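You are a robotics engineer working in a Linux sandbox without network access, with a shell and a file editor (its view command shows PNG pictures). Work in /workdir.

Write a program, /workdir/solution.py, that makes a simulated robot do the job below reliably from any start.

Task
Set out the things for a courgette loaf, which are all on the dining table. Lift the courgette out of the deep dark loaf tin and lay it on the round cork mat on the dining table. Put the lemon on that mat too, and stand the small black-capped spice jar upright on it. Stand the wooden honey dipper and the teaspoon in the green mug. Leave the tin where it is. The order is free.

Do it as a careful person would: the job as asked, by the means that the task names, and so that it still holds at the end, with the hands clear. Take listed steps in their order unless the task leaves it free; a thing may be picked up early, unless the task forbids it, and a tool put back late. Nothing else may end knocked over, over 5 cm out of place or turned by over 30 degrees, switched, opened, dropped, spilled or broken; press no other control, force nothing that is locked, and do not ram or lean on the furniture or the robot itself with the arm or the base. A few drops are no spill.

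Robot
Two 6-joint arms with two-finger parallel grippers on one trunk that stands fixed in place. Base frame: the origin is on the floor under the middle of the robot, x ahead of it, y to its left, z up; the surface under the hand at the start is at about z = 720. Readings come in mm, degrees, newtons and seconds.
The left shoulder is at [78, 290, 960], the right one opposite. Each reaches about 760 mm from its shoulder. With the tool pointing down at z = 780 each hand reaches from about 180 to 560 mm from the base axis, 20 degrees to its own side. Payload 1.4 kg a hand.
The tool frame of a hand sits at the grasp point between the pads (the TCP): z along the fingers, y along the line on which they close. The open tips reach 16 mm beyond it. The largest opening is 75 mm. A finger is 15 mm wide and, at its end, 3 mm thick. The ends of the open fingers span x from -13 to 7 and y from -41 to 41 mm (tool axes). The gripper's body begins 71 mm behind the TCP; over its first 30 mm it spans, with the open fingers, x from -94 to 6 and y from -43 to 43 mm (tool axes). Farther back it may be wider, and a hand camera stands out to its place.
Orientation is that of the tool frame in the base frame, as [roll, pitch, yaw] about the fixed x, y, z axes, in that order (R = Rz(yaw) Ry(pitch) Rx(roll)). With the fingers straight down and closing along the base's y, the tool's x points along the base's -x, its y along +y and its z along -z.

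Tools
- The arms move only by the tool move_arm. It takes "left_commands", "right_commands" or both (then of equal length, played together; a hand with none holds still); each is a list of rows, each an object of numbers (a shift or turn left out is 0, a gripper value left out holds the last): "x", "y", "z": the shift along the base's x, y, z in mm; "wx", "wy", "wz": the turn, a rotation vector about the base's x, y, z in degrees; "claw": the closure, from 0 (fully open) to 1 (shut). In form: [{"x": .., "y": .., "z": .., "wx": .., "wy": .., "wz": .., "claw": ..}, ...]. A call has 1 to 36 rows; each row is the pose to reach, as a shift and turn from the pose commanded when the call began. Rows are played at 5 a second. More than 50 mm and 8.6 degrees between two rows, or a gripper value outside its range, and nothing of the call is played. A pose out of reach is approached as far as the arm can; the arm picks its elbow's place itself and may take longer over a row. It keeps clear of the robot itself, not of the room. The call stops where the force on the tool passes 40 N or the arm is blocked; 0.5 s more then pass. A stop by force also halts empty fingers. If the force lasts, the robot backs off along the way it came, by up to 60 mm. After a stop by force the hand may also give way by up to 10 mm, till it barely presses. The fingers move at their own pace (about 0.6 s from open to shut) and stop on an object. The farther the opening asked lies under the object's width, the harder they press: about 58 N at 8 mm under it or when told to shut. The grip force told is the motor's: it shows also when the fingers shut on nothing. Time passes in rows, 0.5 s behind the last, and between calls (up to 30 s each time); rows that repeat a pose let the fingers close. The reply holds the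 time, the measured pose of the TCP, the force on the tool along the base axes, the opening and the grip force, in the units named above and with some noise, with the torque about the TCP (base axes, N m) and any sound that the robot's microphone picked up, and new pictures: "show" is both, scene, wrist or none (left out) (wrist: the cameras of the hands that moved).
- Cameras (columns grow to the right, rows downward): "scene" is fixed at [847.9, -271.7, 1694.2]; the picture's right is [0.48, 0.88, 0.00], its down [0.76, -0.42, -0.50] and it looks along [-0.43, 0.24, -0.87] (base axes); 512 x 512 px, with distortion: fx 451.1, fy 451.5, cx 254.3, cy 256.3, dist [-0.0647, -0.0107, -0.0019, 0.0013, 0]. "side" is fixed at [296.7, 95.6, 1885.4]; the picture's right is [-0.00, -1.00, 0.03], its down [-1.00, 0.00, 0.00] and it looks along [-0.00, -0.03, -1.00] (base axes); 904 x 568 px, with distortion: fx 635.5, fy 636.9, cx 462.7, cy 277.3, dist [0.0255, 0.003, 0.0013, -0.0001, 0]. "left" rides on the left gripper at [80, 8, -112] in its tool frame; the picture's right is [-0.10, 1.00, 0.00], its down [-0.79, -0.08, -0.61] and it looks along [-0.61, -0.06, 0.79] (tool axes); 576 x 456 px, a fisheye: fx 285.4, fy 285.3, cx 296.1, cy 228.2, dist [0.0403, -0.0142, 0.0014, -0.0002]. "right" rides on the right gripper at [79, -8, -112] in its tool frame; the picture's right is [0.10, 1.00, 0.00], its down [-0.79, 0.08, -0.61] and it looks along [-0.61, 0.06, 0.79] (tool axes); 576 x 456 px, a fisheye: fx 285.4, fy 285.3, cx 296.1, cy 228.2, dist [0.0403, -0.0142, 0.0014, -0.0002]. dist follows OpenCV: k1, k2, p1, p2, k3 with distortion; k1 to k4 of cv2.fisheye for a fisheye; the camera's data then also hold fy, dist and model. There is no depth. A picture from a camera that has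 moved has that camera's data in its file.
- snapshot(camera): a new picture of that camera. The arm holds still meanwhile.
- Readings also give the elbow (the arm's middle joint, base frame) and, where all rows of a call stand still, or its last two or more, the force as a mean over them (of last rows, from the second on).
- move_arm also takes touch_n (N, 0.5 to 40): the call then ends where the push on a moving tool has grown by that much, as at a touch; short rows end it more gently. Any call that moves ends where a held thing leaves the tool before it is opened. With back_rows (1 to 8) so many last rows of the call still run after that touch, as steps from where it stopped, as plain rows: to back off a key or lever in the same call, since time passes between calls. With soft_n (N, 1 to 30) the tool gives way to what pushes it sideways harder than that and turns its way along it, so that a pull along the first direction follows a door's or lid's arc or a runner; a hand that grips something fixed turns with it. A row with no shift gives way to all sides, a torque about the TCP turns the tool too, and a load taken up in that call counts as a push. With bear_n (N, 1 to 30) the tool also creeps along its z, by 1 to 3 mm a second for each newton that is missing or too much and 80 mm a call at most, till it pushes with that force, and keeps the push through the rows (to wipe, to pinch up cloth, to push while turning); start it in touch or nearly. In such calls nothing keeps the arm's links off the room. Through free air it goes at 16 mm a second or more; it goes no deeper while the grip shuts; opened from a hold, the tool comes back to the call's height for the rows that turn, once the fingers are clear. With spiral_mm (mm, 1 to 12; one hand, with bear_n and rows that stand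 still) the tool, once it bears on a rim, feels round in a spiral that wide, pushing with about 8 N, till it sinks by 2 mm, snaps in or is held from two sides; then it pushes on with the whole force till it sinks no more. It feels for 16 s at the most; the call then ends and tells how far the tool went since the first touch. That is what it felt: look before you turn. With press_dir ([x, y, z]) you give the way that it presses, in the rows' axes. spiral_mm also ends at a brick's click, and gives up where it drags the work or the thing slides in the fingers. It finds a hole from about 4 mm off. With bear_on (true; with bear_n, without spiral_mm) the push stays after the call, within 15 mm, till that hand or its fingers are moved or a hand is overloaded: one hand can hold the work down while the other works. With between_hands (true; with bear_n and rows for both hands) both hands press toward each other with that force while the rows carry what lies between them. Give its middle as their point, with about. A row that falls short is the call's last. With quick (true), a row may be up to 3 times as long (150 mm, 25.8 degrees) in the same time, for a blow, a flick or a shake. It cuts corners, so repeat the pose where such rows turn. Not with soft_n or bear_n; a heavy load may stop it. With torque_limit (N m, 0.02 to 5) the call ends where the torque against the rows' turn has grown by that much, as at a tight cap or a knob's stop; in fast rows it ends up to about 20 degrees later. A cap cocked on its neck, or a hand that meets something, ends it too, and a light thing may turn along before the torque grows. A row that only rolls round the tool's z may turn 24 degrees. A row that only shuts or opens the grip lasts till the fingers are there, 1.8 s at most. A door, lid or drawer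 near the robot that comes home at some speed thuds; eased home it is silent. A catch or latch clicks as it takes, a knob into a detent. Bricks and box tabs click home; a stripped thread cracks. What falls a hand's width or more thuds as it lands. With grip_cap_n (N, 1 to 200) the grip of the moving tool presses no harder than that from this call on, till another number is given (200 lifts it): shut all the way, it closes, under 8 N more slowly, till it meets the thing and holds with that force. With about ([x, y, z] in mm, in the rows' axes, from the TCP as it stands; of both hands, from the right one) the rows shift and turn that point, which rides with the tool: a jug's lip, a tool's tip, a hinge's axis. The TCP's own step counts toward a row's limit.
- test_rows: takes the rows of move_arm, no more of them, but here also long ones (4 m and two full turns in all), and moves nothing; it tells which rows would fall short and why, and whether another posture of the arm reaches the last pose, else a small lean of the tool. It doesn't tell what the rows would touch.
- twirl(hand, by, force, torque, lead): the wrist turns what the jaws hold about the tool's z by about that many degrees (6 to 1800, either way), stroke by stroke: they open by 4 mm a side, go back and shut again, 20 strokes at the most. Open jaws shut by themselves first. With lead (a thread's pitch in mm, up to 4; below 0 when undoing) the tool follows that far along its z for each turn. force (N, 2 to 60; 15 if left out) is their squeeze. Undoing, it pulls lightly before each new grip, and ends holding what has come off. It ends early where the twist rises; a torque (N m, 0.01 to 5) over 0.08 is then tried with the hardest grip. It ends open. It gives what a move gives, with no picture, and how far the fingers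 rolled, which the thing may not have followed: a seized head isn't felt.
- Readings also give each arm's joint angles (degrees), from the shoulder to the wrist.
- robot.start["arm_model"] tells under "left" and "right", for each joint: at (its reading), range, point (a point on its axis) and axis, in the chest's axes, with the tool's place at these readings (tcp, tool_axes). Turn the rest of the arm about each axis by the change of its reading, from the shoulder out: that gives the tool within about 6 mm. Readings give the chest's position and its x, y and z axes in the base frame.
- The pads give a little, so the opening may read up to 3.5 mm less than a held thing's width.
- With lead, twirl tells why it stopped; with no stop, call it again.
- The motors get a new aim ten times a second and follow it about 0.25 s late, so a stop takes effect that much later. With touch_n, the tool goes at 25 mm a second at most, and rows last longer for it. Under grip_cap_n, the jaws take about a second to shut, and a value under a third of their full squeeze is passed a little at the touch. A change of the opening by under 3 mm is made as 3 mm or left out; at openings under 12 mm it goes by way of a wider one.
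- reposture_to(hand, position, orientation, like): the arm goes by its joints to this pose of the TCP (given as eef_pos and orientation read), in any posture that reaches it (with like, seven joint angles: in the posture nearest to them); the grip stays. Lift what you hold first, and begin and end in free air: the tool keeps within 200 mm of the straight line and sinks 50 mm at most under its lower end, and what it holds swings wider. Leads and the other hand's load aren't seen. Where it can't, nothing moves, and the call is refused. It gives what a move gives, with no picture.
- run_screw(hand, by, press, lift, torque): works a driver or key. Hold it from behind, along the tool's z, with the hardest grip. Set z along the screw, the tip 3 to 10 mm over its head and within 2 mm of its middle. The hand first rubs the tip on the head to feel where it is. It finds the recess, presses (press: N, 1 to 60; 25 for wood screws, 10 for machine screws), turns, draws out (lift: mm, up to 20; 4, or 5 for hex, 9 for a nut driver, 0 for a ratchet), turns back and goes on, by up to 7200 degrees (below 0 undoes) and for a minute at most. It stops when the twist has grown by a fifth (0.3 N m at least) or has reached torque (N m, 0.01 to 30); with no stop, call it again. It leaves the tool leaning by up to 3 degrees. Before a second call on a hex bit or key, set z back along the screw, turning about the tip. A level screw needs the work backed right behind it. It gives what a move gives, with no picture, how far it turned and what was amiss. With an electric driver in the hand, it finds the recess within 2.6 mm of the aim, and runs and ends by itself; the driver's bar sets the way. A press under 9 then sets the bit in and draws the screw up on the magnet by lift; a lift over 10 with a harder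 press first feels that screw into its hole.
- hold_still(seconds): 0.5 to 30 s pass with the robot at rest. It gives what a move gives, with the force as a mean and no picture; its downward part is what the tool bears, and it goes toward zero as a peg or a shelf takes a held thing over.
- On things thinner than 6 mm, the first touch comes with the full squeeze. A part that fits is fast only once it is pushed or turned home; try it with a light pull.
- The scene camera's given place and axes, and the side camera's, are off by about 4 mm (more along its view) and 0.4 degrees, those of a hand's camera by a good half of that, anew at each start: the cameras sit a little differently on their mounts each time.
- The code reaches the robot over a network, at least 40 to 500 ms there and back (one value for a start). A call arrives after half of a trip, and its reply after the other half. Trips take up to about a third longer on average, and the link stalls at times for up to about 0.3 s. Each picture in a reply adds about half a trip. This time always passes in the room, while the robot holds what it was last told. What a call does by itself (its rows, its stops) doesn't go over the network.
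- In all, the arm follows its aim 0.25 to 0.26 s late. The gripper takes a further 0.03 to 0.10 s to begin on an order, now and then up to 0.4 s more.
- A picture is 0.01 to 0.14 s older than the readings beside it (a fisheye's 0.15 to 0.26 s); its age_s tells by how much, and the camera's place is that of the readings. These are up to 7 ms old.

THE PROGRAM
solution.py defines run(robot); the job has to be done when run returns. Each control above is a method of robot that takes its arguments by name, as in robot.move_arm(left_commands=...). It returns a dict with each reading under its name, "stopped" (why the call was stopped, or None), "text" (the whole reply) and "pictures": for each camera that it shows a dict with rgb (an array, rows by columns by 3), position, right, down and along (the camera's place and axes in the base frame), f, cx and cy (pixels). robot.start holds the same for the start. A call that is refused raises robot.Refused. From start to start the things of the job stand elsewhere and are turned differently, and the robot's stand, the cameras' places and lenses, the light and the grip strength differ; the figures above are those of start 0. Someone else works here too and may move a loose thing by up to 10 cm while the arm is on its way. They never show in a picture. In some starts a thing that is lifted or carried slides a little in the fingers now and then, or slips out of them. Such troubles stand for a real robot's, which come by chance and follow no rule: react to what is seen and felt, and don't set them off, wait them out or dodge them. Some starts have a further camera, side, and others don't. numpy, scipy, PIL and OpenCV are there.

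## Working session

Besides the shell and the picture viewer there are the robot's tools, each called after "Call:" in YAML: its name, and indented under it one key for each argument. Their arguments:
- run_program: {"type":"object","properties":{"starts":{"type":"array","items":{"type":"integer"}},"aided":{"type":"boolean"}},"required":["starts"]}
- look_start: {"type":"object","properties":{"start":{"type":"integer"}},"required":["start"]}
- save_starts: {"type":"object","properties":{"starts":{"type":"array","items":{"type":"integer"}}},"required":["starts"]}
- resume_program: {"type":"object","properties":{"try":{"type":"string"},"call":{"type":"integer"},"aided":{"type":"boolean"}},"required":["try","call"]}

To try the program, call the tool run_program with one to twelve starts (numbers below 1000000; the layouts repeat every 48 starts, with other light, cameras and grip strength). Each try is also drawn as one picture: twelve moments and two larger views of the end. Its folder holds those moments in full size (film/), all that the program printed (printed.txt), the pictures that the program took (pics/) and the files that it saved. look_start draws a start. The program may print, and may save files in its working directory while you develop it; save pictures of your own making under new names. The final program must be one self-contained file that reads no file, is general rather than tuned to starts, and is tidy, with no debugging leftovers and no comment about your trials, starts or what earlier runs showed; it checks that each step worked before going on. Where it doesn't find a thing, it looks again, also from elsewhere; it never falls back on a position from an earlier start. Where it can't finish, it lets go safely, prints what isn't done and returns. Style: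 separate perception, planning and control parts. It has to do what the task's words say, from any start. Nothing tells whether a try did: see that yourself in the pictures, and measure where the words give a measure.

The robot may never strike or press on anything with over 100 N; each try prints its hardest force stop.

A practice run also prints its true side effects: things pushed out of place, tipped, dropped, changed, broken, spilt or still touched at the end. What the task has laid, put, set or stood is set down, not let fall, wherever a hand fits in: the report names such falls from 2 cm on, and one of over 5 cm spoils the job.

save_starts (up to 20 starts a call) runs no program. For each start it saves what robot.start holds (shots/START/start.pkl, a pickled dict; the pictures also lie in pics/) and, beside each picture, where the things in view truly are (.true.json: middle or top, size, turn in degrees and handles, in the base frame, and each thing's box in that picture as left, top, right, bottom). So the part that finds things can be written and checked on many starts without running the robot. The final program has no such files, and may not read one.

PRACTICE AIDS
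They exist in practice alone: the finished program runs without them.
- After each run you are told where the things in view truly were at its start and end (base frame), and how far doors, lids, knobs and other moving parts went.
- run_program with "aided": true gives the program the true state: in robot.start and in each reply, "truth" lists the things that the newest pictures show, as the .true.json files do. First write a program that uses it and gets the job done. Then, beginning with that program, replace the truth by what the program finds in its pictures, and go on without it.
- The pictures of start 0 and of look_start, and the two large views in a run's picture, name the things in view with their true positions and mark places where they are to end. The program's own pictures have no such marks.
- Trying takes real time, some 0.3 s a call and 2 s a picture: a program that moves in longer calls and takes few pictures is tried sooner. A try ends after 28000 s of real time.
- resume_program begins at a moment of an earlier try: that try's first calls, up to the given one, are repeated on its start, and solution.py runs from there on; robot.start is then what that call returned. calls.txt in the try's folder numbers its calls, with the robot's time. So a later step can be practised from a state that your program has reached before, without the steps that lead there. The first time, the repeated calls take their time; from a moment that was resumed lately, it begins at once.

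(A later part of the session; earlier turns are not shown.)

```bash
cd /workdir/dev; cut -c1-200 ../runs/016_start0/log.txt | awk 'NR>=50' | grep -v "visit\|no registration" | head -150
```

```text
c91 v40 lemon right grasps 0 spots 1048 cost inf
c92 v40 lemon left grasps 0 spots 1048 cost inf
c92 v40 lemon right grasps 0 spots 600 cost inf
c92 v40 lemon left grasps 0 spots 2128 cost inf
c92 v40 lemon right grasps 87 spots 1048 cost 12.9 hold [8.2 1.8 5.1] axis [94.  -0.  34.1] open 75.0
c94 v41   look right doubted ['spoon']
c96 v41   miss [0.4 0.  1.2]
c97 v42   look right doubted ['spoon']
c103 v42   miss [-1.6 -5.  -3.9]
c104 v43   look right doubted ['spoon'] tin [5.5 5.2 0. ] -1 lemon [ 1.6 13.3 -0.8] 6
c110 v43   miss [-1.5 -5.1 -3.9]
c111 v43   gripped 58.8 7.2
c113 v43   miss [-1.   4.1  2.4]
c115 v45   look right scene doubted ['spoon'] tin [3.5 3.5 0. ] -1
c115 v45   load lemon [-9.1 -0.   3.4] [94.  -0.  34.1] width 58.8 z 767.6 825.2 | off [-2.6 -0.7  7.2] yaw 141.0 164.8 tilt 27 -1.1 [743.0, 836.0]
c115 v45   place 1052 [ 412.8 -156.5  754.8] [-25.9  96.6   0. ]
c118 v47   look right scene doubted ['spoon'] tin [3.7 2.5 0. ] -1
c118 v47   load lemon [-9.1 -0.   3.4] [94.  -0.  34.1] width 58.8 z 768.3 825.9 | off [-4.4 -1.9  6.8] yaw 82.0 105.1 tilt 29 0.5 [742.0, 837.0]
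c124 v47   landed None [2.9 4.4 7.5] [2.2, -0.1, -2.4]
c128 v49   look right scene doubted ['spoon'] tin [4.  2.2 0. ] 0 lemon [-0.   0.7 -0.8] 7
c128 v49 jar right grasps 500 spots 840 cost 0.3 hold [-0.3 -0.   8.9] axis [ 39.6   0.  -91.8] open 75.0
c130 v50   look right doubted ['jar', 'spoon'] tin [4.  2.2 0. ] 0 jar [ 97.7  -0.1 -20.5] 0 lemon [-0.1  0.8 -0.8] 7
c130 v50 SETBACK it isn't where it was
c134 v52   look right scene doubted ['spoon'] lemon [-0.7  1.4 -0.8] 9
c134 v52 jar right grasps 282 spots 840 cost inf
c135 v52 jar left grasps 500 spots 840 cost inf
c135 v52 jar right grasps 282 spots 2439 cost 18.1 hold [-16.2  -0.   -0.5] axis [-85.3  -0.   52.2] open 74.6
c137 v53   look right doubted ['spoon'] lemon [-0.7  1.4 -0.8] 9
c137 v53 SETBACK it isn't where it was
c141 v55   look right scene doubted ['spoon'] tin [3.9 1.9 0. ] 0 lemon [-0.7  0.1 -0.8] 11
c141 v55 jar right grasps 270 spots 840 cost inf
c142 v55 jar left grasps 500 spots 840 cost inf
c142 v55 jar right grasps 271 spots 2442 cost 17.9 hold [-18.   -0.   -1.3] axis [-88.   -0.   47.4] open 71.8
c144 v56   look right doubted ['jar', 'spoon'] tin [3.9 2.  0. ] 0 lemon [-0.7  0.2 -0.8] 11
c144 v56 SETBACK it isn't where it was
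c148 v58   look right scene doubted ['spoon'] tin [4.2 1.7 0. ] 0 lemon [-1.4  0.1 -0.8] 6
c148 v58 jar right grasps 266 spots 840 cost inf
c149 v58 jar left grasps 500 spots 840 cost inf
c149 v58 jar right grasps 266 spots 2464 cost 17.8 hold [-20.4  -0.   -0.8] axis [-90.2  -0.   43.3] open 71.6
c151 v59   look right doubted ['jar', 'spoon'] tin [4.2 1.7 0. ] 0 lemon [-1.4  0.1 -0.8] 6
c151 v59 SETBACK it isn't where it was
c155 v61   look right scene doubted ['spoon'] tin [4.3 1.2 0. ] 0
c155 v61 jar right grasps 245 spots 840 cost inf
c156 v61 jar left grasps 500 spots 840 cost inf
c156 v61 jar right grasps 247 spots 2466 cost 17.8 hold [-18.7   0.1   0.9] axis [-88.8  -0.   46. ] open 69.2
c158 v62   look right doubted ['jar', 'spoon'] tin [4.3 1.2 0. ] 0
c158 v62 SETBACK it isn't where it was
c162 v64   look right scene doubted ['spoon'] tin [4.4 1.2 0. ] 0
c163 v64 dipper left grasps 500 spots 6912 cost 0.6 hold [-35.3   0.1  10.7] axis [97.5 -0.  22. ] open 41.1
c165 v65   look left doubted ['spoon'] tin [4.4 1.3 0. ] 0 mug [-1.1  1.1  0. ] 8
c167 v65   miss [-0.6 -0.1 -0.2]
c168 v66   look left doubted ['spoon'] tin [4.4 1.3 0. ] 0 mug [-1.4  0.9  0. ] 7
c169 v66   miss [1.2 1.1 0.7]
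c170 v67   look left doubted ['spoon'] tin [4.4 1.3 0. ] 0 mug [-1.4  0.8  0. ] 7
c172 v67   gripped 7.5 34.2
c174 v67   miss [-0.9 -1.3 -0.7]
c176 v69   look left scene doubted ['spoon'] tin [4.5 1.3 0. ] 0
c176 v69   load dipper [30.7 -0.  17.4] [97.5 -0.  22. ] width 7.5 z 765.1 790.1 | off [ 1.4 -1.5 -1.4] yaw -170.0 -168.6 tilt 18 4.4 [761.0, 791.0]
c176 v69   place 6912 [484.7 193.3 793.9] [  0.   29.2 -95.6]
c179 v71   look left scene doubted ['spoon']
c179 v71   load dipper [30.7 -0.  17.4] [97.5 -0.  22. ] width 7.5 z 837.2 971.8 | off [-1.4 -1.  -2.5] yaw 83.0 88.5 tilt 78 -72.3 [835.0, 979.0]
c179 v71   in hand  head moved [-0.9  0.   3.6] err [-1.4 -1.  -2.5] -> [-1.1 -1.  -3.7]
c180 v71   miss [ 1.  -0.4 -0.9]
c183 v73   look left scene doubted ['spoon'] lemon [-1.9  0.8 -0.8] 6
c183 v73   load dipper [30.4 -0.  18.6] [96.7 -0.  25.4] width 7.5 z 785.8 922.0 | off [-2.3 -1.7 -2.3] yaw 84.0 90.1 tilt 79 -74.9 [786.0, 929.0]
c185 v73   stood [-3.3  0.8  0.3] [-1.3, -0.8, -0.3]
c190 v75   in mug dipper [  3.4  54.5 -83.7] [-10.8   0.2   3.4]
c190 v75   look left scene doubted ['spoon'] lemon [-2.3  1.1 -0.8] 7 dipper(mug) [-10.8   0.2   3.4] 12
c193 v76   look scene doubted ['spoon'] lemon [-2.6  1.2 -0.8] 7 dipper(mug) [-10.9   0.2   3.4] 12
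c196 v78   look left scene doubted ['spoon'] lemon [-2.8  1.5 -0.8] 7 dipper(mug) [-10.6   0.2   3.4] 12
c199 v80   look left scene doubted ['spoon'] lemon [-1.7  1.2 -0.8] 7 dipper(mug) [-10.8   0.1   3.4] 12
c201 v81   look scene doubted ['spoon'] lemon [-2.1  1.3 -0.8] 7 dipper(mug) [-10.8   0.1   3.4] 12
c205 v83   look left scene doubted ['spoon'] lemon [-2.3  0.4 -0.8] 6 dipper(mug) [-10.9   0.    3.4] 12
c210 v85   look right scene doubted ['spoon'] lemon [-1.5  1.3 -0.8] 7 dipper(mug) [-10.9  -0.    3.4] 12
c214 v87   look left scene doubted ['spoon'] lemon [-1.9  1.3 -0.8] 7 dipper(mug) [-11.1   0.    3.4] 12
c219 v89   look right scene doubted ['spoon'] lemon [-2.3  1.3 -0.8] 7 dipper(mug) [-11.1   0.    3.4] 12
c224 v91   look left scene doubted ['spoon'] lemon [-2.5  1.5 -0.8] 8 dipper(mug) [-11.    0.    3.4] 12
c227 v93   look left scene doubted ['spoon'] lemon [-2.9  1.5 -0.8] 7 dipper(mug) [-11.    0.    3.4] 12
c231 v95   look right scene doubted ['spoon'] lemon [-0.9  0.4 -0.8] 9 dipper(mug) [-11.1   0.    3.4] 12
c234 v97   look right scene doubted ['spoon'] lemon [-1.8  1.9 -0.8] 9 dipper(mug) [-11.2   0.1   3.4] 12
c237 v99   look right scene doubted ['spoon'] lemon [-2.2  1.8 -0.8] 8 dipper(mug) [-11.3   0.    3.4] 12
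c241 v101   look left scene lemon [-2.6  1.8 -0.8] 8 dipper(mug) [-11.4   0.    3.4] 12
c242 v101 jar right grasps 249 spots 840 cost inf
c242 v101 jar left grasps 500 spots 840 cost inf
c242 v101 jar right grasps 249 spots 2303 cost 18.1 hold [-17.4  -0.   -0.7] axis [-82.8  -0.   56.1] open 73.2
c244 v102   look right lemon [-2.6  1.8 -0.8] 8 dipper(mug) [-10.9  -0.2   3.4] 12
c244 v102 SETBACK it isn't where it was
c248 v104   look right scene lemon [-1.8  0.4 -0.8] 9 dipper(mug) [-10.9  -0.2   3.4] 12
c248 v104 jar right grasps 274 spots 840 cost inf
c249 v104 jar left grasps 500 spots 840 cost inf
c249 v104 jar right grasps 274 spots 2455 cost 18.6 hold [-18.4  -0.   -0.5] axis [-73.7  -0.   67.6] open 73.5
c251 v105   look right lemon [-1.8  0.4 -0.8] 9 dipper(mug) [-10.7  -0.3   3.4] 12
c254 v105   miss [-0.2  0.2  1. ]
c255 v106   look right lemon [-1.8  0.4 -0.8] 9 dipper(mug) [-10.6  -0.3   3.4] 12
c256 v106   miss [-1.5 -1.8 -0.7]
c257 v107   look right lemon [-1.8  0.4 -0.8] 9 dipper(mug) [-10.6  -0.3   3.4] 12
c258 v107   gripped 43.2 18.1
c260 v107   miss [-0.7 -0.9 -1.7]
c262 v109   look right scene lemon [-2.2  0.8 -0.8] 9 dipper(mug) [-10.7  -0.3   3.4] 12
c262 v109   load jar [-10.4   0.   10.2] [-73.7  -0.   67.6] width 43.2 z 766.2 810.2 | off [0.6 1.4 0.9] yaw -73.0 17.3 tilt 90 0.0 [761.0, 814.0]
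c262 v109   place 840 none
c264 v111   look right scene lemon [-2.5  1.2 -0.8] 9 dipper(mug) [-10.8  -0.3   3.4] 12
c264 v111   load jar [-10.4   0.   10.2] [-73.7  -0.   67.6] width 43.2 z 766.1 810.1 | off [0.6 1.4 0.8] yaw -73.0 17.3 tilt 90 -0.0 [761.0, 814.0]
c264 v111   place 840 none
c266 v113   look right scene lemon [-2.9  1.2 -0.8] 8 dipper(mug) [-10.9  -0.3   3.4] 12
c266 v113   load jar [-10.4   0.   10.2] [-73.7  -0.   67.6] width 43.2 z 766.1 810.1 | off [0.6 1.3 0.8] yaw -73.0 17.3 tilt 90 0.0 [761.0, 814.0]
c266 v113   place 840 none
c268 v115   look right scene lemon [-3.2  1.4 -0.8] 7 dipper(mug) [-10.9  -0.3   3.4] 12
c268 v115   load jar [-10.4   0.   10.2] [-73.7  -0.   67.6] width 43.2 z 766.1 810.1 | off [-0.   1.4 -0. ] yaw -73.0 17.3 tilt 90 -0.0 [761.0, 814.0]
c268 v115   place 2471 [480.  30. 742.] [-50.   86.6   0. ]
c271 v117   look right scene lemon [-3.3  1.2 -0.8] 7 dipper(mug) [-11.3  -0.4   3.4] 12
c271 v117   load jar [-10.4   0.   10.2] [-73.7  -0.   67.6] width 43.2 z 761.6 805.6 | off [-1.8  1.2  2.3] yaw 30.0 119.5 tilt 90 0.6 [757.0, 809.0]
c278 v117   landed None [ 0.1 -0.2  1. ] [9.2, 2.5, -0.4]
c282 v119   look right scene doubted ['jar'] unseen ['jar'] lemon [-3.4  1.9 -0.8] 9 dipper(mug) [-11.3  -0.3   3.4] 12 jar [4.4 3.7 0. ] 0
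c285 v121   look right scene lemon [-2.   0.1 -0.8] 8 dipper(mug) [-11.5  -0.4   3.4] 12
c285 v121 jar right grasps 500 spots 840 cost inf
c287 v121 jar left grasps 332 spots 840 cost 8.4 hold [ 4.   0.  -2.8] axis [ 76.8   0.  -64.1] open 67.8
c289 v122   look left lemon [-1.2  0.1 -0.8] 9 dipper(mug) [-11.5  -0.4   3.4] 12
c290 v122   miss [ 0.  -0.2  1.6]
c291 v123   look left lemon [-1.   0.1 -0.8] 9 dipper(mug) [-11.5  -0.4   3.4] 12
c292 v123   miss [-0.5  0.1 -0.3]
c293 v124   look left lemon [-1.   0.1 -0.8] 9 dipper(mug) [-11.5  -0.4   3.4] 12
c294 v124   gripped 43.2 17.4
c296 v124   miss [ 1.7 -0.4  0.4]
c298 v126   look left scene lemon [-1.1  0.7 -0.8] 14 dipper(mug) [-11.6  -0.4   3.4] 12
c298 v126   load jar [-1.6  0.  -0.7] [ 76.8   0.  -64.1] width 43.2 z 764.3 808.3 | off [ 1.  -0.6  0.9] yaw 30.0 119.7 tilt 90 -0.1 [760.0, 811.0]
c298 v126   place 840 [ 484.6 -108.5  768.5] [  0.   0. 100.]
c301 v128   look left scene lemon [-0.8  0.5 -0.8] 7 dipper(mug) [-11.6  -0.3   3.4] 12
c301 v128   load jar [-1.6  0.  -0.7] [ 76.8   0.  -64.1] width 43.2 z 764.1 850.3 | off [-1.1 -0.4  0.5] yaw 175.0 -67.7 tilt 2 88.1 [763.0, 850.0]
c308 v128   landed None [ 3.1 -2.4  1.3] [-9.5, 4.5, 1.5]
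c312 v130   look left scene dipper(mug) [-11.6  -0.4   3.4] 12
c312 v130 spoon left grasps 0 spots 6912 cost inf
c313 v130 spoon right grasps 0 spots 6912 cost inf
c313 v130 spoon left grasps 0 spots 2509 cost inf
c313 v130 spoon right grasps 0 spots 681 cost inf
c313 v130 spoon left drag 2.6 [16.9  0.3  9.1] [-98.6  -0.   16.4] [  -0. -250.    0.]
c315 v131   look left dipper(mug) [-11.6  -0.4   3.4] 12
c316 v131   miss [-0.6 -2.1  0.3]
c317 v132   look left dipper(mug) [-11.6  -0.4   3.4] 12
c318 v132   miss [1.4 0.1 0.4]
c319 v133   look left dipper(mug) [-11.6  -0.4   3.4] 12
c327 v135   look right scene dipper(mug) [-11.3  -0.4   3.4] 12
c328 v135 spoon left grasps 500 spots 6912 cost inf
c328 v135 spoon right grasps 500 spots 6912 cost inf
c328 v135 spoon left grasps 500 spots 2502 cost 6.8 hold [13.   1.7 13.4] axis [-89.   -0.  -45.6] open 49.9
c330 v136   look left dipper(mug) [-11.3  -0.4   3.4] 12
c331 v136   miss [ 0.2 -0.6  1.8]
c332 v137   look left dipper(mug) [-11.4  -0.4   3.4] 12
c335 v137   miss [-1.2 -0.   0.4]
c336 v138   look left dipper(mug) [-11.4  -0.4   3.4] 12
```

```bash
cd /workdir/dev; cut -c1-200 ../runs/016_start48/log.txt | awk 'NR>=18' | grep -v "no registration" | head -85
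```

```text
c39 v17   look left scene doubted ['spoon'] lemon [ 0.6 -0.5 -0.8] -5 courgette [-1.7  6.3 -0.5] -1
c41 v17   visit right [270. -20. 720.]
c43 v19   look right scene doubted ['spoon'] courgette [-2.   5.5 -0.5] -1
c45 v19   visit left [380. 330. 720.]
c47 v21   look left scene doubted ['spoon'] courgette [-2.   5.6 -0.5] -1
c48 v21   visit left [650. 120. 720.]
c50 v23   look left scene doubted ['spoon'] courgette [-2.   5.6 -0.5] -1
c52 v23   visit right [ 350. -260.  720.]
c54 v25   look right scene doubted ['spoon'] courgette [-2.1  5.7 -0.5] -1
c55 v25   visit right [ 650. -200.  720.]
c57 v27   look right scene doubted ['spoon'] courgette [-2.1  5.5 -0.5] -1
c58 v27   visit right [ 560. -420.  720.]
c60 v29   look right scene doubted ['spoon'] courgette [-2.1  5.4 -0.5] -1
c62 v29   visit left [230. 100. 720.]
c64 v31   look left scene doubted ['spoon'] courgette [-1.6  4.  -0.5] 0
c65 v31 courgette right grasps 492 spots 760 cost 3.3 hold [-3.2 -0.   3.5] axis [ 99.3  -0.  -11.8] open 61.7
c67 v32   look right doubted ['spoon'] mug [1.3 1.7 0. ] -132
c69 v32   miss [ 0.5 -0.4  2.5]
c70 v33   look right doubted ['spoon']
c71 v33   miss [-0.7 -1.7  1. ]
c72 v34   look right doubted ['spoon']
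c73 v34   gripped 42.0 13.7
c75 v34   miss [-0.5  1.8  1.6]
c77 v36   look right scene doubted ['spoon'] lemon [-0.7 -1.6 -0.8] -6
c77 v36   load courgette [ 6.8 -0.  -0.3] [ 99.3  -0.  -11.8] width 42.0 z 819.4 866.4 | off [-0.7 -0.8 -0.1] yaw -90.0 -90.0 tilt 1 -0.1 [819.0, 867.0]
c77 v36   place 760 [ 460.  -298.6  749.5] [-100.    0.    0.]
c80 v38   look right scene doubted ['spoon'] lemon [-0.6 -1.5 -0.8] -6
c80 v38   load courgette [ 6.8 -0.  -0.3] [ 99.3  -0.  -11.8] width 42.0 z 776.5 823.5 | off [-0.1  0.6  2.5] yaw 180.0 180.0 tilt 1 -0.4 [773.0, 821.0]
c87 v38   landed None [-5.4  1.6  3. ] [7.0, -0.5, -2.5]
c91 v40   look right scene doubted ['spoon'] lemon [-0.5 -1.4 -0.8] -5
c91 v40 lemon right grasps 0 spots 1046 cost inf
c92 v40 lemon left grasps 0 spots 1046 cost inf
c92 v40 lemon right grasps 0 spots 600 cost inf
c92 v40 lemon left grasps 0 spots 2134 cost inf
c92 v40 lemon right grasps 234 spots 1046 cost 10.4 hold [3.8 1.8 5.1] axis [94.1  0.  33.8] open 74.0
c94 v41   look right doubted ['spoon']
c96 v41   miss [ 1.6 -0.5  1.6]
c97 v42   look right doubted ['spoon']
c101 v42 SETBACK something holds the hand back
c103 v42   visit right [190.4  16.  748.8]
c105 v44   look right scene doubted ['spoon'] lemon [-2.8  1.8 -0.8] 6
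c105 v44 lemon right grasps 0 spots 1044 cost inf
c106 v44 lemon left grasps 155 spots 1044 cost 17.4 hold [6.2 2.6 6.4] axis [97.  -0.  24.2] open 74.4
c108 v45   look left doubted ['spoon'] lemon [-3.   2.1 -0.8] 7
c110 v45   miss [-0.   2.6  1. ]
c111 v46   look left doubted ['spoon'] lemon [-3.   2.1 -0.8] 7
c112 v46   miss [ 0.  -0.8  0.9]
c113 v47   look left doubted ['spoon'] lemon [-3.   2.1 -0.8] 7
c114 v47   gripped 63.0 9.6
c115 v47   miss [-1.8  2.6  1.7]
c117 v49   look left scene doubted ['spoon']
c117 v49   load lemon [-7.6 -0.   3.5] [97.  -0.  24.2] width 63.0 z 763.4 821.0 | off [-0.2 -0.9  2.1] yaw 136.0 168.8 tilt 25 -0.8 [745.0, 836.0]
c117 v49   place 1046 [ 388.5 -154.5  754.8] [70.7 70.7  0. ]
c120 v51   look left scene doubted ['spoon']
c120 v51   load lemon [-7.6 -0.   3.5] [97.  -0.  24.2] width 63.0 z 763.0 820.6 | off [-6.4 -3.4 -0.9] yaw 12.0 44.7 tilt 26 -0.3 [745.0, 836.0]
c127 v51   landed None [ 1.5 -3.7  0.2] [3.6, -8.5, -1.8]
c131 v53   look left scene doubted ['spoon'] lemon [-0.4 -0.7 -0.8] 6
c133 v53 jar right grasps 500 spots 936 cost 0.3 hold [-6.9 -4.2 -3.1] axis [-46.9  -0.  -88.3] open 73.2
c135 v54   look right doubted ['jar', 'spoon'] jar [-40.8  57.    0.5] 0 lemon [-0.4 -0.8 -0.8] 6
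c135 v54 SETBACK it isn't where it was
c137 v54   visit right [483.4  -1.6 762.5]
c139 v56   look right scene doubted ['jar', 'spoon'] jar [-62.8  91.2  -0.5] 0 courgette [-4.1 -0.6 -0.5] 0 lemon [-0.5 -0.7 -0.8] 6
c140 v56   visit right [483.4  -1.6 762.5]
c142 v58   look right scene doubted ['spoon'] courgette [-4.2 -0.6 -0.5] 0 lemon [-1.2 -0.4 -0.8] 5
c142 v58 jar right grasps 149 spots 936 cost 0.8 hold [-4.9 -6.7  0.4] axis [-25.   -0.  -96.8] open 74.4
c144 v59   look right doubted ['spoon'] courgette [-4.  -0.6 -0.5] 0 lemon [-0.6 -0.4 -0.8] 5
c147 v59   miss [-0.4 -0.7  0.2]
c148 v60   look right doubted ['spoon'] courgette [-4.  -0.6 -0.5] 0 lemon [-0.6 -0.4 -0.8] 5
c150 v60   miss [ 0.3 -0.3 -0.4]
c151 v61   look right doubted ['spoon'] courgette [-4.  -0.6 -0.5] 0 lemon [-0.6 -0.4 -0.8] 5
c152 v61   gripped 43.4 17.6
c153 v61   miss [-0.3 -1.5  0. ]
c155 v63   look right scene doubted ['spoon'] mug [-1.3  1.5  0. ] -61 courgette [-4.1 -0.6 -0.5] 0 lemon [-0.5 -0.8 -0.8] 5
c155 v63   load jar [-9.9  0.  -5.9] [-25.   -0.  -96.8] width 43.4 z 763.6 849.3 | off [ 0.1  2.1 -1.6] yaw -170.0 32.4 tilt 0 89.0 [765.0, 851.0]
c155 v63   place 936 [ 508.7 -154.4  768.5] [  0.   0. 100.]
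c158 v65   look right scene doubted ['spoon'] lemon [-1.  -1.3 -0.8] 6
c158 v65   load jar [-9.9  0.  -5.9] [-25.   -0.  -96.8] width 43.4 z 769.6 855.2 | off [ 0.3 -0.1 -0.7] yaw 129.0 96.1 tilt 1 89.1 [770.0, 856.0]
c165 v65   landed None [-2.4  1.2 -0.7] [-4.4, -1.9, -0.8]
c169 v67   look right scene doubted ['spoon'] lemon [-0.5 -1.5 -0.8] 8
c170 v67 dipper left grasps 500 spots 6912 cost 0.8 hold [-23.7   0.9  11.3] axis [98.3 -0.  18.2] open 39.7
c172 v68   look left doubted ['spoon'] lemon [-0.5 -1.5 -0.8] 8
c175 v68   miss [-0.7  0.3 -1.5]
c176 v69   look left doubted ['spoon'] lemon [-0.5 -1.4 -0.8] 8
c178 v69   miss [-0.1  0.8  0.2]
c179 v70   look left doubted ['spoon'] lemon [-0.5 -1.4 -0.8] 8
```

```bash
cd /workdir; ls; ls dev dev/parts; wc -l dev/parts/*; ls runs | tail -20
```

```text
__pycache__
dev
pics
runs
shots
solution.py
start0
dev:
a.png
all.txt
b.png
build.sh
cals.pkl
colours.pkl
common.py
data.py
e1.py
ed.py
exp1.py
fit0.pkl
fit1.pkl
geo.py
inmug.py
load0.pkl
load1.pkl
loads.pkl
m_scene0.png
m_scene1.png
m_side0.png
m_side1.png
mont.py
mugs.pkl
mugs2.pkl
o1.txt
o2.txt
parts
parts_before_014
parts_before_016
parts_v1
probe1.py
probe2.py
probe3.py
probe4.py
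probe_lib.py
reg.py
reg_004_start1.pkl
reg_005_start1.pkl
reg_006_start10.pkl
reg_007_start1.pkl
reg_007_start10.pkl
reg_007_start3.pkl
rep0.pkl
rep1.pkl
t1.py
t10.py
t11.py
t2.py
t20.py
t21.py
t22.py
t23.py
t24.py
t25.py
t26.py
t3.py
t30.py
t31.py
t32.py
t33.py
t34.py
t35.py
t36.py
t37.py
t38.py
t39.py
t4.py
t40.py
t41.py
t42.py
t43.py
t44.py
t45.py
t46.py
t47.py
t48.py
t49.py
t5.py
t50.py
t51.py
t52.py
t53.py
t54.py
t55.py
t56.py
t57.py
t58.py
t59.py
t6.py
t60.py
t61.py
t62.py
t63.py
t64.py
t65.py
t66.py
t67.py
t68.py
t69.py
t7.py
t70.py
t71.py
t72.py
t73.py
t8.py
t9.py
tb.py
tb2.py
tc.py
tp.py
vw.py

dev/parts:
p0_geometry.py
p1a_calibration.py
p1b_masks.py
p1c_stub.py
p1c_things.py
p2_planning.py
p3_control.py
p4_job.py
z_log.py
   468 dev/parts/p0_geometry.py
   317 dev/parts/p1a_calibration.py
    33 dev/parts/p1b_masks.py
    70 dev/parts/p1c_stub.py
   531 dev/parts/p1c_things.py
   493 dev/parts/p2_planning.py
   155 dev/parts/p3_control.py
   318 dev/parts/p4_job.py
   136 dev/parts/z_log.py
  2521 total
013_start6
014_start14
014_start16
014_start18
014_start28
014_start3
014_start30
015_start23
015_start24
015_start25
015_start26
015_start27
015_start29
015_start31
015_start7
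016_start0
016_start25
016_start26
016_start48
016_start54
```

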